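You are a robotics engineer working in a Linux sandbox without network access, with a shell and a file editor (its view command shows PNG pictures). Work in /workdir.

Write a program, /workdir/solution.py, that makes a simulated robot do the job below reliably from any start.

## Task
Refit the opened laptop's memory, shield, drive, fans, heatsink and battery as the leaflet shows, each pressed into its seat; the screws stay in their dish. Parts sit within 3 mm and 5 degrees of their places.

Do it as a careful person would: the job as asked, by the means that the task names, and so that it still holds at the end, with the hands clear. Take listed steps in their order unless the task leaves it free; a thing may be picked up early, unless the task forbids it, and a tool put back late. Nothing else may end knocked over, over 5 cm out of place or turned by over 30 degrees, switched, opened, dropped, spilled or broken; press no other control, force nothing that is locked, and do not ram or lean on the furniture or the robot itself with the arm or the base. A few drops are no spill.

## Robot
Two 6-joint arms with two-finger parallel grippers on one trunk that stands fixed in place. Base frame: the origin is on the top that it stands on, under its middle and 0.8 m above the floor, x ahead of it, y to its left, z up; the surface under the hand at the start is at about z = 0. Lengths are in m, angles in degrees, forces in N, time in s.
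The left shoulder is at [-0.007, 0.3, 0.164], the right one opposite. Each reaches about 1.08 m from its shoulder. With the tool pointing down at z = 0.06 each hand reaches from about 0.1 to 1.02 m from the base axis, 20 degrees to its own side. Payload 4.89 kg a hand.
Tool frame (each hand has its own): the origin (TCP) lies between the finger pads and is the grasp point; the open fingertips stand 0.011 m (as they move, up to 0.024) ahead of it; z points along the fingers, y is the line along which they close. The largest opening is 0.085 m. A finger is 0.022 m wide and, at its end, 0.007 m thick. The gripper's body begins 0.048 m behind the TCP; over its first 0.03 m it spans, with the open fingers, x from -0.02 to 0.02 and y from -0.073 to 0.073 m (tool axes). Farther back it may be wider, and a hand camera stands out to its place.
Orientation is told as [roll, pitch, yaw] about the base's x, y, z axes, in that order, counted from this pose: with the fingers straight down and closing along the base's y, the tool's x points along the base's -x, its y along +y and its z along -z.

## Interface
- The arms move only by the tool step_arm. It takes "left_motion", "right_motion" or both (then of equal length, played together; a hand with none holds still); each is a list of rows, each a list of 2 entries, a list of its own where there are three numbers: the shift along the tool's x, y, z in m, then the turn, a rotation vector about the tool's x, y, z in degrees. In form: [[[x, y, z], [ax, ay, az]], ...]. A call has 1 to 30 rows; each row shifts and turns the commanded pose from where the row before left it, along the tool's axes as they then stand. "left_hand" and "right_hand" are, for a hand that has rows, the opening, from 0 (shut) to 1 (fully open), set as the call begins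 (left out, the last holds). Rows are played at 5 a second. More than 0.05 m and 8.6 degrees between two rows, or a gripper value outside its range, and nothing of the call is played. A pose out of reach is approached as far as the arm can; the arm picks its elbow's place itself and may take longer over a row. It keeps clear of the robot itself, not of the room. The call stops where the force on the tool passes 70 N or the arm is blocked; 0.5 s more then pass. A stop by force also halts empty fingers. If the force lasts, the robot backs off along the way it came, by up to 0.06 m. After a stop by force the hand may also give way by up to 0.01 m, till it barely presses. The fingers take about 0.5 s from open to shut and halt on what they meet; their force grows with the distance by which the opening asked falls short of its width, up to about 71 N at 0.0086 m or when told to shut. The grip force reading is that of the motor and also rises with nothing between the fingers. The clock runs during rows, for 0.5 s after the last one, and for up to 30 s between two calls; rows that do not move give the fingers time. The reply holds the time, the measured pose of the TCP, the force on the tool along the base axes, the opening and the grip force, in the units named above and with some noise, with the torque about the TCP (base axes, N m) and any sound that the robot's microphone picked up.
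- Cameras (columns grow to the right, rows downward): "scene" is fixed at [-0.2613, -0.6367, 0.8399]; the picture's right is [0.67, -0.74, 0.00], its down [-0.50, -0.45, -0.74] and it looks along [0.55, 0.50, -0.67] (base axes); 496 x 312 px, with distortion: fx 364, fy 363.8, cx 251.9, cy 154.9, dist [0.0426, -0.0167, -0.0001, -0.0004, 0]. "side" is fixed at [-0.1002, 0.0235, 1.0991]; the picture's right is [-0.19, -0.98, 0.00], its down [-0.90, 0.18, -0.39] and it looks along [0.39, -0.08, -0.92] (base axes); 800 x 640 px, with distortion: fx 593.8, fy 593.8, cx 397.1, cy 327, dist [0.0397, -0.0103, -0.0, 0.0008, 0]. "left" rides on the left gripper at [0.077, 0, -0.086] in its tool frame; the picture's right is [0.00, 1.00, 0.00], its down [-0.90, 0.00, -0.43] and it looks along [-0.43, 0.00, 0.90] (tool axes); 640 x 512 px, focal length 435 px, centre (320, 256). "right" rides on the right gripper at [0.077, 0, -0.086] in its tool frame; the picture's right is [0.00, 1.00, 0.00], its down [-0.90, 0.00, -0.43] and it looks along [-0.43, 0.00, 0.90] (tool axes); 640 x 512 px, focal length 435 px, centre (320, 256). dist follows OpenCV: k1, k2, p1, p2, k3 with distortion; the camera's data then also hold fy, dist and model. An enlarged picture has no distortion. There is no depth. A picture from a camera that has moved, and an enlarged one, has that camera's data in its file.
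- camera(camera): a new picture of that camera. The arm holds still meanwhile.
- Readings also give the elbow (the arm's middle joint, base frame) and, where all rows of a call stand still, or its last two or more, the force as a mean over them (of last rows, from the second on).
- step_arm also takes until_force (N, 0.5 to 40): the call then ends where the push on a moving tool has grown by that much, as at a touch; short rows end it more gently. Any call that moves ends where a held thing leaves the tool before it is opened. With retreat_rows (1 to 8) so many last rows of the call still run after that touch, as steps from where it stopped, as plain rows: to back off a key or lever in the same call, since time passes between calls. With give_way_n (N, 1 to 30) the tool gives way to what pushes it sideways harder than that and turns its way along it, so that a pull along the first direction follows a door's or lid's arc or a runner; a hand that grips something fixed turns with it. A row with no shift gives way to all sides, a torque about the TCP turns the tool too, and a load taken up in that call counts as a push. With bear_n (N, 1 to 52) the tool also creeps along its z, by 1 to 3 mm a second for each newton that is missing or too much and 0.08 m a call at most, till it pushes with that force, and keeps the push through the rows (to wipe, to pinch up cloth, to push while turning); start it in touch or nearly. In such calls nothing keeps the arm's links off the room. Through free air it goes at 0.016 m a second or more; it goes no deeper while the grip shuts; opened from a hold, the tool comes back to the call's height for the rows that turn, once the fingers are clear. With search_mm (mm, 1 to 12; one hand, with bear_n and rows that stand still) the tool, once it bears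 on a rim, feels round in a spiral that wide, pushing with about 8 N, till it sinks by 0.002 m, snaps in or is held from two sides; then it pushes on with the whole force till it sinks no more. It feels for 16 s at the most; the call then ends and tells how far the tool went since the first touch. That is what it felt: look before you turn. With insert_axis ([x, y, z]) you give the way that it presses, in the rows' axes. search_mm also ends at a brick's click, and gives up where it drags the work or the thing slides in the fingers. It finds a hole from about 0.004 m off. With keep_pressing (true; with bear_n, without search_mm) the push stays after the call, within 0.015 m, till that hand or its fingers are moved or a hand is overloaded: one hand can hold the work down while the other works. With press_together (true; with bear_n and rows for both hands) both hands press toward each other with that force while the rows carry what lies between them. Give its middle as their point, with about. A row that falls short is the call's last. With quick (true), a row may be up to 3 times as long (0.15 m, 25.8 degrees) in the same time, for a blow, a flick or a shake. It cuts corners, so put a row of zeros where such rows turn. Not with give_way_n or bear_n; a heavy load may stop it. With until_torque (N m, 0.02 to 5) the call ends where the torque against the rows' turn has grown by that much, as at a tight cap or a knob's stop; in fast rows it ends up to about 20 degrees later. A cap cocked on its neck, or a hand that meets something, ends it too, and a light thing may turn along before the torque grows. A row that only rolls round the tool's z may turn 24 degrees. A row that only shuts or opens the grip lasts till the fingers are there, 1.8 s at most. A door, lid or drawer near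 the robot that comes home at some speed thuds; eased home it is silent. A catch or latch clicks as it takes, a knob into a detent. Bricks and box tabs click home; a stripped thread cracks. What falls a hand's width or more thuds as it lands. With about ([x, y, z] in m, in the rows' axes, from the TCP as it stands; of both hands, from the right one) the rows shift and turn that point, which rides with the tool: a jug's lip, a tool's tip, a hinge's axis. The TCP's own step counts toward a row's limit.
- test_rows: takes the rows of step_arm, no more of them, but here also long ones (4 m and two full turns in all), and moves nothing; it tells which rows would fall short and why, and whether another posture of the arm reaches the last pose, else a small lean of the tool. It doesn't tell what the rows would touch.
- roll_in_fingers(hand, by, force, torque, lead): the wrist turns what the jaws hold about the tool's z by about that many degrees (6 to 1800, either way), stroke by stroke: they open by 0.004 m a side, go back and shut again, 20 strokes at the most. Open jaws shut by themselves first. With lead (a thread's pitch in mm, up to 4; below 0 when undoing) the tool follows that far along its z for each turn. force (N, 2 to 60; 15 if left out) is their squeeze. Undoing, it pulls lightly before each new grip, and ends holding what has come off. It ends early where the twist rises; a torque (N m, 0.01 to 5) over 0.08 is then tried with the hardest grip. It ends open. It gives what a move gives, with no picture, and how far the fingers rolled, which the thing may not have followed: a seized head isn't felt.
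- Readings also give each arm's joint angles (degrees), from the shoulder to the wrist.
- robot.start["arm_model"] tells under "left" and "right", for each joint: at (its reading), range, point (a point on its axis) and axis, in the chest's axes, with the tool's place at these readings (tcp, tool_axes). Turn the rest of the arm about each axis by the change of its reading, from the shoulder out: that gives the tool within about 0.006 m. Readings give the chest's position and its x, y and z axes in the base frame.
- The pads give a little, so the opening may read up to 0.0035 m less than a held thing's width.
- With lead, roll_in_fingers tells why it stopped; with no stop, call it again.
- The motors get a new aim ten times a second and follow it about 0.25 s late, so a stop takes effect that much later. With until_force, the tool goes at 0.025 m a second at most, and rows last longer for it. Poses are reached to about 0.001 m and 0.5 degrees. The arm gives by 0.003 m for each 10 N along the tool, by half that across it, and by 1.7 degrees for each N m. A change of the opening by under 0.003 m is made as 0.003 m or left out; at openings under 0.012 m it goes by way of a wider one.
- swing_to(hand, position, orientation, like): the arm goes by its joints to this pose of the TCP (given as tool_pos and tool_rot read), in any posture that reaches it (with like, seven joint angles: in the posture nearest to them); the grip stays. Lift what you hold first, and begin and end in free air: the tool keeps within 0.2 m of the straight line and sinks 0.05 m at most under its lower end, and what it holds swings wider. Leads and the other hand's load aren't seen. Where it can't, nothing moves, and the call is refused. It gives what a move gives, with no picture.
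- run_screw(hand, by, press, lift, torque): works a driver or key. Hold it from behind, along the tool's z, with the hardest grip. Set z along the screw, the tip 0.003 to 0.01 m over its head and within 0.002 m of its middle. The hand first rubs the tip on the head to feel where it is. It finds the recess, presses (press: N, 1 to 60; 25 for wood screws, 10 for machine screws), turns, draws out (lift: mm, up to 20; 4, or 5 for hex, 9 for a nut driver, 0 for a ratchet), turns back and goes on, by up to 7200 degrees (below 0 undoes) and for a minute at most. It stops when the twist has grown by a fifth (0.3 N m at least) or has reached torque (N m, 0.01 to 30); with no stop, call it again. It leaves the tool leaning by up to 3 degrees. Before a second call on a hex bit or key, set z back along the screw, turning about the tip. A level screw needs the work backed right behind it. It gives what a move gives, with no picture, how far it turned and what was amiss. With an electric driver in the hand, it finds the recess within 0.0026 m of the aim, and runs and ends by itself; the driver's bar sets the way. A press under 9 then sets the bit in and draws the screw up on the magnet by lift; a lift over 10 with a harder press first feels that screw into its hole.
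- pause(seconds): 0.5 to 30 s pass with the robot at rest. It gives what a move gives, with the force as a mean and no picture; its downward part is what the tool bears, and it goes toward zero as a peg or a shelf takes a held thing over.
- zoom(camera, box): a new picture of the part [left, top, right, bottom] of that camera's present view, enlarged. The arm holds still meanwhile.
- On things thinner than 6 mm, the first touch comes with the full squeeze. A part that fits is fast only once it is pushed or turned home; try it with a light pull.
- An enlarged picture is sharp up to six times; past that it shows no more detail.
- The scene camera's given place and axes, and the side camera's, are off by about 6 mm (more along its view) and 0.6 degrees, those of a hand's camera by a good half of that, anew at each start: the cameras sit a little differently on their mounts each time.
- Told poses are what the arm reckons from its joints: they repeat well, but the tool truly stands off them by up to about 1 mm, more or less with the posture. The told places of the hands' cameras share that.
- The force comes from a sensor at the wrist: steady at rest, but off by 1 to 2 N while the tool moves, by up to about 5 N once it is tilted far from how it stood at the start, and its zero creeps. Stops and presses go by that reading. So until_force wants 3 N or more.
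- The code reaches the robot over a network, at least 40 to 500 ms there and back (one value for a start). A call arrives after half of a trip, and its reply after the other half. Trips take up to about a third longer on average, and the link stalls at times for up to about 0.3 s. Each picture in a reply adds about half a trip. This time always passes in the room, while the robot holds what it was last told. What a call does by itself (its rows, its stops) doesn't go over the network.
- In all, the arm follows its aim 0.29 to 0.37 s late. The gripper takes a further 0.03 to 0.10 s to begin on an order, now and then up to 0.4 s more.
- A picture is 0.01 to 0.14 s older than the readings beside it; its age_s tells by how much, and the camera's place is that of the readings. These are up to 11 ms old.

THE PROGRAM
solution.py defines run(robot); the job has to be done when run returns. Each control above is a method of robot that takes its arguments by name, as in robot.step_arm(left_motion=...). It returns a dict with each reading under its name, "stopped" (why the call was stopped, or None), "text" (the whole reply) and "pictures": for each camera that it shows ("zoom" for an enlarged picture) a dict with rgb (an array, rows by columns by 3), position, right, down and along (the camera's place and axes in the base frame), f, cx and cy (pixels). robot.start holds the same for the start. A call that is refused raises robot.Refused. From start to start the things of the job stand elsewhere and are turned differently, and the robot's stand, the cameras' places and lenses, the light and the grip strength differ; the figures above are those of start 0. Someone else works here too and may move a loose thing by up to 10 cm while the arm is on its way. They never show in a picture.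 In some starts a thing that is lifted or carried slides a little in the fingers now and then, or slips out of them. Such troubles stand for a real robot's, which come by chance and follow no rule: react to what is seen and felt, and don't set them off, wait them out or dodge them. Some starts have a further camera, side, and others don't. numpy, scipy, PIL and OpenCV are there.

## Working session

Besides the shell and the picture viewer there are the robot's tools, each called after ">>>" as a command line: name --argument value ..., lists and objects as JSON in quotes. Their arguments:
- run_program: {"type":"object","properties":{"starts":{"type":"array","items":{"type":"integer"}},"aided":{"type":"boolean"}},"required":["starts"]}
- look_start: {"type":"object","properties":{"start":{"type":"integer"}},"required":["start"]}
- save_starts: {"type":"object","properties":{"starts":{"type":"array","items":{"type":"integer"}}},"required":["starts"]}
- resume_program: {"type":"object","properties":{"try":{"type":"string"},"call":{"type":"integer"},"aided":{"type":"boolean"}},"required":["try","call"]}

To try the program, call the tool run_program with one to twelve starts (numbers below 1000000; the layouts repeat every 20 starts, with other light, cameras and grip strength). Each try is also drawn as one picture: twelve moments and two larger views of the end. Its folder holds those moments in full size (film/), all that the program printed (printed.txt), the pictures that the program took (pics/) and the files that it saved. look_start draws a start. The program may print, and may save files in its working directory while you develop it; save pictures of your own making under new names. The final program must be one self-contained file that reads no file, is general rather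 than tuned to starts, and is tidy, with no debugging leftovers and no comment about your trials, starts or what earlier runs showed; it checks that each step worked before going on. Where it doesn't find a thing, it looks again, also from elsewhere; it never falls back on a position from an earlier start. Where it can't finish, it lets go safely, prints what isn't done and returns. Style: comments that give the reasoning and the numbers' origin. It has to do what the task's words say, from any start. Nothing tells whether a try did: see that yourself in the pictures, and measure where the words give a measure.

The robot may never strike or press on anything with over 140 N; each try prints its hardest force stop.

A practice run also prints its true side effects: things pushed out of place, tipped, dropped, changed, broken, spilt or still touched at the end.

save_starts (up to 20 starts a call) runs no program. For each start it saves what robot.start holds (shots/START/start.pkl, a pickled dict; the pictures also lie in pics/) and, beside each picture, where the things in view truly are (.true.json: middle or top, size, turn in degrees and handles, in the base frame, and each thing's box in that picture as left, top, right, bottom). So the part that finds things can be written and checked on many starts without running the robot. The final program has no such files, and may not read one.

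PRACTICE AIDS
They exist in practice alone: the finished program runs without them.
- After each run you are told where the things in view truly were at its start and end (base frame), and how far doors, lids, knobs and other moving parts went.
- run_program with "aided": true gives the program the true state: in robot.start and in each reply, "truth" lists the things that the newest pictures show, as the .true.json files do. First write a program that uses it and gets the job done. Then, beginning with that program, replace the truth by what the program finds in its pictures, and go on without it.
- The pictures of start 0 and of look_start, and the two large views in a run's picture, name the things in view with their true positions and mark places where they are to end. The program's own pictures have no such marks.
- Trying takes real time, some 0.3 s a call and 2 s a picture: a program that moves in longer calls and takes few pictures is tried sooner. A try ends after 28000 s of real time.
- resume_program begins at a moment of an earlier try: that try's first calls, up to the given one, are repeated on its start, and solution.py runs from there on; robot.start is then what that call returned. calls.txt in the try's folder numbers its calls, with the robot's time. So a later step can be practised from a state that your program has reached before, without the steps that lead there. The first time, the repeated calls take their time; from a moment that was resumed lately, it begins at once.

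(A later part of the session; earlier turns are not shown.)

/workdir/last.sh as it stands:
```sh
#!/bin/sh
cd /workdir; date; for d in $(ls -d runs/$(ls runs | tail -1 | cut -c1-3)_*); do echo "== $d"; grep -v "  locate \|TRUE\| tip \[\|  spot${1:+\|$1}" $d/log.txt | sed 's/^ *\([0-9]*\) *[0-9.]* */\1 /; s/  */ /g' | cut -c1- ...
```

```bash
cd /workdir && W=170 ./last.sh " offset \|>> pick"
```

```text
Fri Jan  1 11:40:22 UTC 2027
== runs/064_start0
14 calibrated True left (-1.64 -0.42 1.98 | 0.02 -0.01 -0.00) laptop (298.75 -299.17 0.01 | 0.00 0.00 0.14)
20 INSPECT memory left (11.32 389.00 4.86 | -0.05 0.21 -0.30)
32 !!!! memory: the memory is not between the fingers
42 INSPECT memory left (11.18 386.78 4.58 | -0.05 0.03 1.81)
51 >> place memory
71 INSPECT memory left (0.18 -0.41 1.24 | -0.06 -0.16 0.23)
83 PRESSED memory 0 proud 1.38 left 0.1 t:14.61 10:14.41 25:14.11 50:12.77['snap'] 25:13.09 10:13.31 2:13.31 
88 INSPECT memory left (-0.01 -0.05 0.21 | -0.33 0.01 0.13)
88 ==== SEATED memory (-0.01 -0.05 0.21 | -0.33 0.01 0.13)
92 INSPECT drive left (16.84 328.10 3.31 | 1.18 -0.80 89.74)
105 >> place drive
107 !!!! drive: the drive is not between the fingers
117 INSPECT drive left (0.27 97.45 3.82 | 1.42 4.19 17.32)
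129 !!!! drive: the drive is not between the fingers
139 INSPECT drive left (0.63 96.02 3.56 | 1.27 3.83 17.36)
148 !!!! drive: the drive is not between the fingers
158 INSPECT drive left (1.84 95.52 4.12 | 1.77 2.63 16.24)
166 !!!! drive: the drive is not between the fingers
176 INSPECT drive left (2.20 97.34 3.90 | 1.50 3.79 16.85)
188 !!!! drive: the drive is not between the fingers
198 INSPECT drive left (4.92 101.41 3.10 | 2.37 4.01 20.46)
204 !!!! drive: the drive is not between the fingers
211 INSPECT drive left (8.54 103.06 2.62 | 0.95 12.19 25.13)
216 !!!! drive: the fingers find no room beside the drive
223 INSPECT drive left (9.10 103.39 2.45 | 1.12 11.55 24.51)
228 !!!! drive: the fingers find no room beside the drive
235 INSPECT drive left (9.10 103.36 3.23 | 1.82 11.70 24.30)
241 !!!! drive: the fingers find no room beside the drive
248 INSPECT drive left (9.78 103.54 2.42 | 1.31 11.01 23.54)
257 !!!! drive: the fingers find no room beside the drive
264 INSPECT drive left (10.11 103.70 2.59 | 1.19 11.14 23.20)
273 !!!! drive: the fingers find no room beside the drive
280 INSPECT drive left (10.31 103.79 2.01 | 0.84 10.84 22.64)
285 !!!! drive: the fingers find no room beside the drive
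292 INSPECT drive left (10.34 103.83 2.38 | 1.10 10.93 22.50)
297 !!!! drive: the fingers find no room beside the drive
304 INSPECT drive left (10.54 103.93 2.38 | 1.30 11.40 22.25)
313 !!!! drive: the fingers find no room beside the drive
320 INSPECT drive left (10.90 104.02 2.80 | 1.44 11.37 21.58)
329 !!!! drive: the fingers find no room beside the drive
336 INSPECT drive left (10.78 104.29 2.55 | 1.17 11.30 21.30)
341 !!!! drive: the fingers find no room beside the drive
343 !!!! the drive is not seated
348 INSPECT shield left (-53.21 389.06 0.07 | -0.12 -0.03 -0.13)
357 >> place shield
377 INSPECT shield left (0.13 0.11 2.32 | 2.75 2.04 0.88)
392 PRESSED shield 0 proud 1.89 left 1.0 t:16.69 10:16.07 25:15.75 50:15.51 25:15.70 10:16.32 2:16.12 
397 INSPECT shield left (0.07 -0.13 2.21 | 2.39 1.60 2.88)
397 >> slide shield
408 INSPECT shield left (0.14 0.02 2.29 | 2.58 2.00 3.24)
408 >> slide shield
423 INSPECT shield left (0.12 0.16 2.37 | 2.85 2.23 3.79)
423 >> slide shield
438 INSPECT shield left (0.15 0.15 2.52 | 2.75 2.74 3.68)
438 >> slide shield
449 INSPECT shield left (0.10 0.07 2.55 | 2.89 2.52 3.78)
449 >> slide shield
460 INSPECT shield left (0.03 0.12 2.34 | 2.69 2.24 4.01)
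460 >> slide shield
475 INSPECT shield left (0.16 0.12 2.30 | 2.78 2.52 4.06)
475 >> slide shield
489 INSPECT shield left (0.15 0.14 2.48 | 2.84 2.45 3.97)
489 >> slide shield
504 INSPECT shield left (-0.04 0.01 2.63 | 2.88 2.24 3.78)
504 >> slide shield
519 INSPECT shield left (0.13 0.13 2.53 | 2.84 2.55 3.97)
519 >> slide shield
532 INSPECT shield left (0.14 0.01 2.39 | 2.81 2.59 4.18)
532 >> slide shield
544 INSPECT shield left (0.18 0.18 2.44 | 2.74 2.84 4.17)
544 >> slide shield
559 INSPECT shield left (0.00 -0.02 2.56 | 2.82 2.92 4.23)
559 >> slide shield
571 INSPECT shield left (0.00 0.01 2.51 | 2.82 2.71 4.09)
571 >> slide shield
581 !!!! the shield is not seated
596 calibrated True right (-2.22 4.68 -2.02 | -0.19 0.03 0.01) laptop (298.82 -299.13 -0.01 | 0.00 0.00 0.22)
600 INSPECT brown fan right (-69.56 500.89 6.58 | -0.62 0.54 -0.85)
609 >> place brown fan
627 INSPECT brown fan right (0.25 -0.47 1.04 | 0.00 -0.35 -0.16)
638 PRESSED brown fan 0 proud -0.09 right 0.4 t:13.95['snap'] 10:13.89 2:13.85 
643 INSPECT brown fan right (-0.02 -0.20 -0.10 | 0.09 -0.18 -0.15)
643 ==== SEATED brown fan (-0.02 -0.20 -0.10 | 0.09 -0.18 -0.15)
647 INSPECT black fan right (-76.64 634.42 6.74 | -0.79 -0.40 -0.13)
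660 >> place black fan
692 INSPECT black fan left (0.20 0.36 0.90 | -0.99 -0.27 0.55)
699 PRESSED black fan 0 proud -0.07 left -0.1 t:14.01['snap'] 10:14.01 2:14.01 
704 INSPECT black fan left (-0.06 -0.01 -0.17 | -0.63 0.21 0.44)
704 ==== SEATED black fan (-0.06 -0.01 -0.17 | -0.63 0.21 0.44)
708 INSPECT heatsink left (84.72 480.09 4.66 | -0.78 0.17 -0.36)
717 >> place heatsink
718 !!!! heatsink: the heatsink is not between the fingers
728 INSPECT heatsink left (13.37 479.84 4.38 | -0.70 -0.20 -0.71)
738 >> place heatsink
764 INSPECT heatsink left (-0.20 -0.55 2.27 | 0.64 -0.16 -0.01)
773 PRESSED heatsink 165 proud 2.68 left -0.7 t:17.53 20:15.61['pop'] 10:15.64 2:16.08 
790 PRESSED heatsink -161 proud 5.79 right 9.9 t:20.38 20:17.62 10:17.81 2:19.89 ['snap']
802 PRESSED heatsink 5 proud 5.01 right 2.5 t:19.64['snap'] 10:18.77 25:16.12 50:15.47 25:15.21['pop'] 10:15.84 2:16.37 
818 PRESSED heatsink 5 proud 1.81 right 1.7 t:16.44 10:15.90 25:15.67 50:15.37 25:15.55 10:15.83 2:16.41 
830 PRESSED brown fan 0 proud -0.30 right 0.0 t:14.13['snap'] 10:14.01 2:14.03 
843 PRESSED brown fan 0 proud -0.50 right 0.7 t:13.93 10:13.81 25:13.79 50:13.73 25:13.81 10:13.85 2:14.10 
866 PRESSED black fan 0 proud -0.53 left 0.4 t:13.71 10:13.71 25:13.59 50:13.61 25:13.63 10:13.63 2:13.69 
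871 INSPECT heatsink left (0.06 -0.65 2.58 | 0.77 -0.29 -0.65)
882 >> place heatsink
903 INSPECT heatsink left (0.23 0.03 5.00 | -0.02 -0.20 -0.18)
913 PRESSED heatsink 165 proud 4.67 left 0.1 t:19.51 20:14.27['pop'] 10:14.43 2:15.93 
930 PRESSED heatsink -161 proud 1.08 right 7.9 t:15.72 20:13.88 10:14.04 2:15.66 
942 PRESSED heatsink 5 proud 1.39 right 3.3 t:16.04 10:15.78 25:14.45['snap'] 10:14.59 2:14.64 
951 !!!! heatsink: the heatsink is not under the fingers
966 INSPECT heatsink left (-0.10 -0.06 0.79 | 0.53 -0.09 -0.25)
975 PRESSED heatsink 165 proud 0.08 left 0.4 t:14.79 40:14.31 25:14.43 10:14.61 2:14.87 
994 PRESSED heatsink -161 proud 0.10 right 8.3 t:14.68 40:13.87 25:13.99 10:14.29 2:14.58 
1014 PRESSED heatsink 5 proud 0.46 left 0.9 t:15.01 10:14.93 25:14.81 50:14.52 25:14.73 10:14.81 2:14.76 
1024 PRESSED brown fan 0 proud -0.30 left -0.3 t:14.01['pop', 'snap'] 10:13.91 2:13.89 
1040 PRESSED brown fan 0 proud -0.08 left 0.3 t:14.23 10:14.13 25:14.13 50:14.01 25:14.09 10:14.19 2:14.19 
1049 PRESSED black fan 0 proud -0.31 left -0.1 t:13.91['pop'] 10:14.09['snap'] 2:14.11 
1065 PRESSED black fan 0 proud 0.09 left 0.2 t:14.31 10:14.19 25:14.09 50:14.09 25:14.11 10:14.23 2:14.31 
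1079 PRESSED heatsink 5 proud 0.08 left 0.4 t:14.63 10:14.53 25:14.49['snap'] 10:14.61 2:14.77['pop'] 
1095 PRESSED heatsink 5 proud 0.32 left 1.0 t:14.87 10:14.83 25:14.69 50:14.57 25:14.60 10:14.68 2:14.76 
1100 INSPECT heatsink left (0.18 -0.09 -0.27 | 0.15 0.03 -0.33)
1100 ==== SEATED heatsink (0.18 -0.09 -0.27 | 0.15 0.03 -0.33)
1120 INSPECT battery right (114.78 -128.50 -8.49 | -0.14 2.85 0.01)
1123 !!!! battery: the battery is not where it was
1134 INSPECT battery right (165.37 -126.75 -9.59 | -0.01 0.86 -10.69)
1143 !!!! battery: the battery is not between the fingers
1153 INSPECT battery right (165.19 -126.03 -9.52 | -0.15 0.31 -9.98)
1165 !!!! battery: the battery is not between the fingers
1175 INSPECT battery right (165.34 -125.94 -9.70 | -0.01 0.76 -10.07)
1188 >> place battery
1205 INSPECT battery right (-0.13 0.62 1.23 | -0.46 -0.28 -0.14)
1215 PRESSED battery 0 proud 1.79 right 0.3 t:16.69 10:16.49 25:15.53['snap'] 10:15.63 2:15.57 
1220 INSPECT battery right (0.04 0.40 0.25 | -0.32 -0.40 -0.12)
1220 ==== SEATED battery (0.04 0.40 0.25 | -0.32 -0.40 -0.12)
== runs/064_start2
17 calibrated True left (5.08 -2.64 3.58 | 0.11 -0.11 -0.04) laptop (298.85 300.86 0.01 | 0.00 0.00 0.07)
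23 INSPECT memory left (4.13 401.99 4.88 | -0.12 0.25 -0.78)
36 >> place memory
64 calibrated True right (0.67 2.30 4.51 | -0.16 -0.05 -0.02) laptop (299.06 301.42 0.01 | 0.00 0.00 0.22)
68 INSPECT memory right (0.35 -0.08 0.91 | -0.55 -1.15 -0.68)
79 PRESSED memory 0 proud 1.44 right -0.1 t:14.61 10:14.29 25:13.87 50:12.62['snap'] 25:12.85 10:13.19 2:13.31 
84 INSPECT memory right (0.06 -0.06 0.11 | -0.32 -0.81 -0.56)
84 ==== SEATED memory (0.06 -0.06 0.11 | -0.32 -0.81 -0.56)
98 INSPECT drive left (10.11 341.13 4.35 | 0.30 0.95 89.07)
111 >> place drive
114 !!!! drive: the laptop is not where it was
127 calibrated True left (5.08 -2.68 3.46 | 0.12 -0.11 -0.01) laptop (298.71 301.11 0.01 | 0.00 0.00 0.05)
131 INSPECT drive left (9.48 341.49 5.53 | 0.80 0.86 88.91)
140 >> place drive
143 !!!! drive: the laptop is not where it was
155 calibrated True left (5.17 -2.68 3.59 | 0.13 -0.11 -0.04) laptop (298.66 300.92 0.01 | 0.00 0.00 0.09)
159 INSPECT drive left (9.41 341.33 4.80 | 0.76 0.75 88.83)
172 >> place drive
175 !!!! drive: the laptop is not where it was
188 calibrated True left (5.19 -2.66 3.67 | 0.13 -0.12 -0.03) laptop (298.81 301.06 0.01 | 0.00 0.00 0.07)
192 INSPECT drive left (9.23 340.67 4.26 | 0.32 0.74 89.05)
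203 >> place drive
212 !!!! drive: the laptop is not where it was
224 calibrated True left (5.21 -2.72 3.49 | 0.12 -0.11 -0.03) laptop (298.76 300.91 0.01 | 0.00 0.00 0.06)
233 INSPECT drive left (10.49 289.30 -9.98 | -0.05 0.84 -91.80)
233 !!!! drive: neither hand reaches both the drive and its seat
240 INSPECT drive left (10.48 289.44 -9.94 | -0.21 0.93 -91.77)
240 !!!! drive: neither hand reaches both the drive and its seat
247 INSPECT drive left (10.54 289.34 -10.05 | -0.49 0.71 -91.76)
247 !!!! drive: neither hand reaches both the drive and its seat
254 INSPECT drive left (10.81 289.11 -10.81 | -0.23 0.97 -91.77)
254 !!!! drive: neither hand reaches both the drive and its seat
261 INSPECT drive left (10.43 289.42 -10.32 | -0.06 0.91 -91.77)
261 !!!! drive: neither hand reaches both the drive and its seat
268 INSPECT drive left (10.60 289.49 -9.84 | -0.48 0.68 -91.78)
268 !!!! drive: neither hand reaches both the drive and its seat
275 INSPECT drive left (10.51 289.19 -10.77 | -0.13 0.76 -91.76)
275 !!!! drive: neither hand reaches both the drive and its seat
282 INSPECT drive left (10.45 289.36 -10.39 | 0.00 1.09 -91.79)
282 !!!! drive: neither hand reaches both the drive and its seat
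289 INSPECT drive left (10.43 289.26 -10.58 | 0.09 1.03 -91.77)
289 !!!! drive: neither hand reaches both the drive and its seat
296 INSPECT drive left (10.40 289.06 -11.50 | 1.11 1.86 -91.75)
296 !!!! drive: neither hand reaches both the drive and its seat
303 INSPECT drive left (10.76 289.14 -10.15 | 0.16 1.45 -91.78)
303 !!!! drive: neither hand reaches both the drive and its seat
310 INSPECT drive left (10.46 289.25 -10.36 | 0.27 1.28 -91.77)
310 !!!! drive: neither hand reaches both the drive and its seat
312 !!!! the drive is not seated
316 INSPECT shield left (-60.05 402.61 1.53 | -0.12 0.31 -0.60)
329 >> place shield
356 INSPECT shield right (-0.05 0.14 1.19 | 0.09 -0.85 0.04)
365 PRESSED shield 0 proud 0.75 right 0.2 t:15.41 10:14.99 25:13.73['snap'] 10:13.91 2:14.29 
370 INSPECT shield right (-0.11 -0.08 -0.13 | 0.22 -0.97 0.09)
370 ==== SEATED shield (-0.11 -0.08 -0.13 | 0.22 -0.97 0.09)
382 INSPECT brown fan left (-74.39 513.68 5.63 | -0.19 0.31 -1.57)
391 >> place brown fan
393 !!!! brown fan: the brown fan is not between the fingers
403 INSPECT brown fan left (-11.80 93.31 -0.62 | -14.13 -0.94 -1.87)
414 >> place brown fan
443 INSPECT brown fan right (0.42 -0.22 0.94 | 0.58 -0.18 0.08)
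450 PRESSED brown fan 0 proud -0.12 right -0.1 t:14.11['snap'] 10:14.11 2:14.01 
455 INSPECT brown fan right (0.04 -0.24 -0.27 | 0.38 -0.19 0.07)
455 ==== SEATED brown fan (0.04 -0.24 -0.27 | 0.38 -0.19 0.07)
467 INSPECT black fan left (-82.03 647.77 6.22 | -1.36 0.40 -0.87)
476 >> place black fan
500 INSPECT black fan left (0.14 -0.27 0.92 | -1.11 -0.50 -0.14)
511 PRESSED black fan 0 proud -0.57 left -0.2 t:13.61['snap'] 10:13.51 2:13.31 
516 INSPECT black fan left (-0.18 0.10 0.05 | -1.53 -0.09 -0.14)
516 ==== SEATED black fan (-0.18 0.10 0.05 | -1.53 -0.09 -0.14)
520 INSPECT heatsink left (78.00 491.70 3.12 | -0.99 0.16 -0.87)
533 >> place heatsink
565 INSPECT heatsink left (-0.24 0.12 2.99 | 0.67 -0.41 -0.01)
575 PRESSED heatsink 165 proud 2.40 left 7.5 t:17.34 20:14.81['pop'] 10:14.90['snap'] 2:15.90['pop'] 
585 PRESSED heatsink -161 proud 1.12 left -0.1 t:15.31 20:13.61 10:14.81 2:15.51 
601 PRESSED heatsink 5 proud 1.46 left 3.0 t:15.95 10:15.60 25:15.05 50:14.42['snap'] 25:14.60 10:14.84 2:14.89 
614 PRESSED heatsink 5 proud 0.30 left 2.7 t:14.80 10:14.62 25:14.41 50:14.70 25:14.77 10:14.59 2:15.24 
634 PRESSED brown fan 0 proud -0.61 right -0.2 t:13.91['snap'] 10:13.89 2:13.91 ['pop']
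643 PRESSED brown fan 0 proud -0.83 right -0.2 t:13.69['pop', 'snap'] 10:13.59 2:13.69 ['pop']
653 PRESSED brown fan 0 proud -0.61 right 0.2 t:13.91['pop', 'snap'] 10:13.93 2:14.01 
665 PRESSED black fan 0 proud -0.17 right 0.2 t:13.81 10:13.73 25:13.71 50:13.57 25:13.71 10:13.73 2:13.69 
670 INSPECT heatsink right (-0.28 -0.36 1.16 | 0.85 -0.18 0.16)
689 PRESSED heatsink 165 proud 0.94 left 8.2 t:15.68 40:15.48 25:15.60 10:15.64['pop'] 2:15.70 
703 PRESSED heatsink -161 proud -0.51 left 0.5 t:14.03 40:13.53 25:13.73 10:13.87 2:13.93 
715 PRESSED heatsink 5 proud 0.36 left 2.3 t:14.91 10:14.75 25:14.51 50:14.35 25:14.52 10:14.98 2:14.91 
735 PRESSED brown fan 0 proud -0.11 right 0.5 t:14.25['snap'] 10:14.19 2:14.25 
748 PRESSED brown fan 0 proud -0.35 right 0.5 t:14.01 10:13.91 25:13.81 50:13.83 25:13.81 10:13.89 2:14.03 
762 PRESSED black fan 0 proud -0.41 right 0.5 t:13.81 10:13.73 25:13.71 50:13.57 25:13.71 10:13.69 2:13.93 
767 INSPECT heatsink right (-0.03 -0.47 0.23 | 0.57 -0.07 0.02)
767 ==== SEATED heatsink (-0.03 -0.47 0.23 | 0.57 -0.07 0.02)
809 INSPECT battery left (114.06 -128.49 -9.08 | 0.04 2.49 -0.20)
822 >> place battery
839 INSPECT battery left (-0.30 0.84 2.50 | 0.02 -7.89 -0.10)
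846 PRESSED battery 0 proud -0.25 left 0.2 t:14.71 10:14.81['snap'] 2:15.19 
851 INSPECT battery left (-0.21 0.86 1.85 | -0.01 -7.79 -0.14)
851 ==== SEATED battery (-0.21 0.86 1.85 | -0.01 -7.79 -0.14)
== runs/064_start6
14 calibrated True left (-1.34 0.32 -5.61 | 0.13 -0.19 -0.04) laptop (299.24 -298.35 -0.01 | 0.00 0.00 0.22)
20 INSPECT memory left (11.58 389.06 4.67 | -0.28 0.50 -0.35)
31 >> place memory
50 INSPECT memory left (0.02 -0.08 2.47 | 0.69 0.89 1.21)
62 PRESSED memory 0 proud 2.11 left -0.1 t:15.63 10:15.29 25:14.75 50:13.52['snap'] 25:13.75 10:13.97 2:14.31 
67 INSPECT memory left (-0.24 -0.07 1.79 | 0.51 1.36 1.15)
67 ==== SEATED memory (-0.24 -0.07 1.79 | 0.51 1.36 1.15)
71 INSPECT drive left (17.09 328.10 3.98 | 1.13 0.03 89.77)
80 >> place drive
100 INSPECT drive left (-1.53 -1.75 13.80 | 0.84 0.49 -0.08)
100 >> slide drive
107 !!!! drive: the drive is not under the fingers
113 INSPECT drive left (-1.79 -2.15 15.34 | 0.69 3.64 -0.06)
113 >> slide drive
117 !!!! drive: the drive is not under the fingers
123 INSPECT drive left (-1.93 -2.16 15.82 | 0.59 5.40 -0.16)
123 >> slide drive
128 !!!! drive: the drive is not under the fingers
134 INSPECT drive left (-3.37 -0.60 4.41 | -0.75 7.00 -0.56)
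134 >> slide drive
148 INSPECT drive left (-0.23 -0.27 2.05 | -0.24 8.30 -0.21)
155 PRESSED drive 0 proud 1.08 left 0.1 t:14.51['snap'] 10:14.33 2:14.41 
160 INSPECT drive left (0.09 -0.98 3.65 | -0.40 5.20 -0.24)
160 ==== SEATED drive (0.09 -0.98 3.65 | -0.40 5.20 -0.24)
164 INSPECT shield left (-52.54 388.93 -0.16 | -0.15 -0.20 -0.07)
174 >> place shield
192 INSPECT shield left (0.03 -0.24 1.50 | -0.26 -0.77 0.01)
202 PRESSED shield 0 proud 1.47 left 0.1 t:16.41 10:16.01 25:14.61['snap'] 10:14.93 2:15.21 
207 INSPECT shield left (-0.14 -0.11 0.10 | 0.05 -0.90 0.06)
207 ==== SEATED shield (-0.14 -0.11 0.10 | 0.05 -0.90 0.06)
221 calibrated True right (1.00 0.59 4.49 | 0.23 0.11 0.02) laptop (299.50 -297.80 0.01 | 0.00 0.00 -0.10)
225 INSPECT brown fan right (-73.85 500.87 6.11 | -0.22 -0.15 -1.10)
236 >> place brown fan
253 INSPECT brown fan right (0.38 -0.34 1.03 | 0.28 -0.17 0.19)
261 PRESSED brown fan 0 proud -0.26 right -0.2 t:14.11['snap'] 10:13.99 2:14.21 
266 INSPECT brown fan right (-0.07 -0.12 -0.16 | -0.33 -0.38 0.10)
266 ==== SEATED brown fan (-0.07 -0.12 -0.16 | -0.33 -0.38 0.10)
270 INSPECT black fan right (-79.31 634.17 6.53 | -1.33 0.39 -0.10)
283 >> place black fan
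310 INSPECT black fan left (0.15 -0.01 1.22 | -1.64 0.17 -0.23)
320 PRESSED black fan 0 proud 0.59 left -0.2 t:15.19['snap'] 10:15.09 2:15.39 
325 INSPECT black fan left (-0.04 0.28 -0.09 | -1.45 1.11 -0.37)
325 ==== SEATED black fan (-0.04 0.28 -0.09 | -1.45 1.11 -0.37)
329 INSPECT heatsink left (85.36 480.36 4.73 | -0.76 0.33 -0.38)
338 >> place heatsink
358 INSPECT heatsink left (0.51 -0.42 4.74 | -0.26 -0.44 -0.19)
370 PRESSED heatsink 165 proud 4.52 left -0.7 t:19.01 20:16.58['pop'] 10:16.66 2:16.90 
387 PRESSED heatsink -161 proud 5.68 right 8.0 t:20.53 20:17.87 10:14.56 2:15.52 
399 PRESSED heatsink 5 proud 2.55 right 1.4 t:17.12 10:16.65 25:15.67 50:15.61 25:15.65 10:16.20 2:16.55 
407 PRESSED brown fan 0 proud -0.03 right 0.1 t:14.11['snap'] 10:14.01 2:14.01 ['pop']
415 PRESSED brown fan 0 proud -0.13 right 0.1 t:14.01['pop', 'snap'] 10:13.91 2:14.09 
428 PRESSED brown fan 0 proud 0.07 right 0.3 t:14.21 10:14.09 25:14.13 50:14.01 25:14.09 10:14.11 2:14.19 
449 PRESSED black fan 0 proud 0.72 left 0.3 t:15.11 10:15.03 25:14.99 50:14.91 25:15.03 10:14.99 2:15.17 
454 INSPECT heatsink left (0.24 -0.44 2.00 | 0.49 0.61 -0.51)
464 >> place heatsink
485 INSPECT heatsink left (0.03 -0.43 2.43 | 0.67 0.20 -0.18)
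494 PRESSED heatsink 165 proud 3.48 left -0.6 t:18.09['pop', 'snap'] 20:16.40['pop'] 10:16.46 2:16.90 
512 PRESSED heatsink -161 proud 1.02 right 10.1 t:15.97 20:14.21 10:14.41 2:15.37 
528 PRESSED heatsink 5 proud 2.45 right 1.2 t:17.12 10:16.65 25:15.67 50:15.52 25:15.79 10:16.40 2:16.60 
537 PRESSED brown fan 0 proud -0.05 right -0.2 t:14.19['snap'] 10:14.09 2:14.31 
550 PRESSED brown fan 0 proud 0.05 right 0.4 t:14.29 10:14.17 25:14.23 50:14.11 25:14.11 10:14.21 2:14.25 
570 PRESSED black fan 0 proud 0.63 left 0.3 t:15.11 10:15.09 25:15.09 50:15.01 25:15.09 10:15.13 2:15.17 
575 INSPECT heatsink left (-0.19 -0.55 2.15 | 0.62 -0.20 -0.42)
585 PRESSED heatsink 165 proud 3.73 left -0.8 t:18.31 40:16.14['pop'] 25:16.20 10:16.42 2:17.08 
606 PRESSED heatsink -161 proud 1.03 right 8.2 t:15.78 40:14.33 25:14.42 10:14.63 2:15.71 
619 PRESSED heatsink 5 proud 2.46 right 1.6 t:17.02 10:16.17 25:15.63 50:15.57 25:15.63 10:16.20['pop'] 2:16.65 
635 PRESSED heatsink 5 proud 2.13 right 1.2 t:16.69 10:16.42 25:15.83 50:15.72 25:15.60 10:16.08 2:16.54 
644 PRESSED brown fan 0 proud -0.20 right -0.1 t:13.99['snap'] 10:13.99 2:14.31 
660 PRESSED brown fan 0 proud 0.32 right 0.5 t:14.51 10:14.39 25:14.33 50:14.31 25:14.29 10:14.45 2:14.03 
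676 PRESSED black fan 0 proud 0.72 left 0.1 t:15.03['snap'] 10:14.93 2:15.21 
688 PRESSED black fan 0 proud 0.92 left 0.4 t:15.23 10:15.13 25:15.09 50:15.03 25:15.13 10:15.11 2:15.25 
693 INSPECT heatsink left (0.25 -0.50 2.47 | 0.72 0.05 -0.65)
704 >> place heatsink
727 INSPECT heatsink left (0.03 -0.54 2.58 | 0.73 0.42 -0.22)
736 PRESSED heatsink 165 proud 4.05 left -0.2 t:18.29['pop', 'snap'] 20:16.40 10:16.65 2:17.19 
753 PRESSED heatsink -161 proud 5.77 right 10.3 t:20.45['pop'] 20:18.69 10:18.87 2:19.54['snap'] 
766 PRESSED heatsink 5 proud 4.15 right 0.8 t:18.50 10:18.15 25:17.52 50:17.41 25:17.50['pop'] 10:17.83 2:17.48['pop'] 
777 PRESSED heatsink 5 proud 3.35 right 4.1 t:17.70['snap'] 10:17.44 2:17.70 
790 PRESSED heatsink 5 proud 3.20 right 1.0 t:17.55 10:17.39 25:17.22 50:16.83 25:17.04 10:17.18 2:17.62 
803 PRESSED brown fan 0 proud 0.26 right 0.2 t:14.13 10:14.01 25:13.99 50:13.91 25:13.99 10:14.03 2:14.21 
819 PRESSED black fan 0 proud 0.82 left 0.0 t:15.01['snap'] 10:15.01 2:15.33 
835 PRESSED black fan 0 proud 1.24 left 0.1 t:15.43 10:15.31 25:15.29 50:15.21 25:15.29 10:15.33 2:15.41 
840 INSPECT heatsink left (3.47 -0.11 3.27 | 0.40 -0.72 -2.08)
852 >> place heatsink
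882 INSPECT heatsink left (0.99 -0.58 3.17 | 1.01 0.46 -0.41)
891 >> place heatsink
910 INSPECT heatsink left (0.67 -0.62 3.12 | 1.08 0.63 -0.35)
919 >> place heatsink
952 INSPECT heatsink left (0.95 -0.56 3.11 | 1.10 0.49 -0.37)
965 >> place heatsink
981 INSPECT heatsink left (0.42 -0.67 3.18 | 1.10 0.36 -0.29)
989 PRESSED heatsink 165 proud 7.48 left -0.2 t:21.69['pop', 'snap'] 20:20.57 10:21.49 2:21.89 
1007 PRESSED heatsink -161 proud 0.85 right 9.3 t:15.51 20:14.47 10:14.49 2:15.47['pop'] 
1023 PRESSED heatsink 5 proud 3.96 right 1.2 t:18.29 10:17.92 25:17.80 50:17.51 25:17.74 10:17.94 2:18.10 
1037 PRESSED brown fan 0 proud 0.44 right 0.3 t:14.29 10:14.13 25:14.11 50:14.03 25:13.99 10:14.17 2:14.09 
1054 PRESSED black fan 0 proud 1.16 left -0.2 t:15.33['snap'] 10:15.29 2:15.31 
1067 PRESSED black fan 0 proud 0.74 left 0.1 t:14.91 10:14.89 25:14.81 50:14.71 25:14.83 10:14.91 2:14.99 
1072 INSPECT heatsink left (-0.12 -0.24 3.00 | 0.98 1.31 -0.54)
1085 PRESSED heatsink 165 proud 7.05 left 1.3 t:21.49 40:20.08 25:20.14 10:20.30 2:19.69['pop', 'pop'] 
1103 PRESSED heatsink -161 proud 0.83 right 8.3 t:15.68 40:14.07 25:14.18 10:14.61 2:15.49 
1114 PRESSED heatsink 5 proud 2.47 right 3.2 t:17.00 10:16.55 25:15.72['snap'] 10:16.34['pop'] 2:16.49 
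1127 PRESSED heatsink 5 proud 2.25 right 1.4 t:16.79 10:16.52 25:15.70 50:15.69['snap'] 25:15.79['pop'] 10:16.42 2:16.59 
1139 PRESSED heatsink 5 proud 2.22 right 1.4 t:16.75 10:16.40 25:15.89 50:15.79 25:15.90 10:16.36 2:16.68 
1148 PRESSED brown fan 0 proud 0.04 right -0.1 t:14.11['snap'] 10:13.99 2:14.23 
1164 PRESSED brown fan 0 proud 0.34 right 0.6 t:14.41 10:14.31 25:14.33 50:14.21 25:14.29 10:14.33 2:14.35 
1180 PRESSED black fan 0 proud 0.84 left -0.2 t:15.21['snap'] 10:15.11 2:15.19 
1193 PRESSED black fan 0 proud 0.92 left 0.2 t:15.29 10:15.19 25:15.17 50:15.13 25:15.21 10:15.23 2:15.49 
1198 INSPECT heatsink left (-0.03 -0.58 2.56 | 0.73 0.44 -0.27)
1209 >> place heatsink
1235 INSPECT heatsink left (0.09 -0.16 2.32 | 0.47 0.67 0.05)
1243 PRESSED heatsink 165 proud 2.88 left 0.3 t:17.29['pop', 'pop'] 20:15.13 10:15.33 2:16.49['snap'] 
1260 PRESSED heatsink -161 proud 1.19 right 9.8 t:16.08 20:14.03 10:14.63 2:15.91['pop'] 
1270 PRESSED heatsink 5 proud 1.68 right 3.1 t:16.22 10:15.97 25:14.73['snap', 'snap'] 10:14.84 2:15.17 ['pop']
1284 PRESSED heatsink 5 proud -0.04 right 3.1 t:14.50['pop', 'snap', 'pop'] 10:14.25 25:14.17['snap'] 10:14.65 2:14.89 ['pop', 'pop']
1294 PRESSED heatsink 5 proud 0.18 right 3.0 t:14.72['pop', 'pop'] 10:14.45 25:14.39['snap'] 10:14.55 2:14.67 
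1307 PRESSED brown fan 0 proud 0.06 right 0.2 t:14.11['snap', 'pop'] 10:14.01 25:13.99 50:13.89 25:13.99 10:14.03 2:14.13 
1321 PRESSED brown fan 0 proud 0.24 right 0.6 t:14.29 10:14.17 25:14.23 50:14.11 25:14.19 10:14.27 2:14.25 
1338 PRESSED black fan 0 proud 0.69 left -0.2 t:15.09['snap'] 10:14.99 2:15.19 
1351 PRESSED black fan 0 proud 0.89 left 0.2 t:15.29 10:15.21 25:15.17 50:15.09 25:15.21 10:15.21 2:15.39 
1356 INSPECT heatsink left (-0.17 -0.33 1.05 | 0.68 0.27 0.05)
1365 PRESSED heatsink 165 proud 0.87 left 0.3 t:15.33 40:14.79 25:14.93 10:15.13 2:15.27 
1384 PRESSED heatsink -161 proud -0.17 right 8.2 t:14.77 40:14.19['snap'] 25:14.28['pop'] 10:14.53 2:14.82['snap'] ['pop']
1398 PRESSED heatsink 5 proud 0.33 right 3.0 t:14.92['pop', 'snap', 'pop'] 10:14.57 25:14.49['snap'] 10:14.54 2:14.60['pop'] 
1408 PRESSED heatsink 5 proud 0.13 right 3.0 t:14.72 10:14.47 25:14.35['snap'] 10:14.24 2:14.49['pop'] 
1421 PRESSED heatsink 5 proud 0.13 right 1.5 t:14.72 10:14.47 25:14.39['snap', 'pop'] 50:14.25 25:14.45 10:14.74 2:14.88['snap'] ['pop']
1436 PRESSED brown fan 0 proud 0.20 right 0.6 t:14.29['pop'] 10:14.19 25:14.23 50:14.11 25:14.21 10:14.27 2:14.25 
1453 PRESSED black fan 0 proud 0.45 left -0.2 t:14.89['snap'] 10:14.89 2:15.09 ['pop']
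1465 PRESSED black fan 0 proud 0.75 left 0.2 t:15.19['pop'] 10:15.09 25:14.97 50:15.03 25:15.01 10:15.13 2:15.37 
1465 !!!! the heatsink is not seated
1478 INSPECT battery right (162.12 -133.79 -10.06 | -1.87 0.13 -175.54)
1488 >> place battery
1519 INSPECT battery right (0.13 0.71 3.54 | 0.15 -5.25 -0.10)
1529 PRESSED battery 0 proud 2.01 right 0.1 t:16.91 10:16.63 25:15.51['snap'] 10:15.51 2:15.71 
1541 PRESSED battery 0 proud 0.81 right 0.2 t:15.71 10:15.63 25:15.59 50:15.51 25:15.63 10:15.63 2:15.91 
1546 INSPECT battery right (0.12 0.10 0.23 | -0.19 -0.14 -0.11)
1546 ==== SEATED battery (0.12 0.10 0.23 | -0.19 -0.14 -0.11)
```

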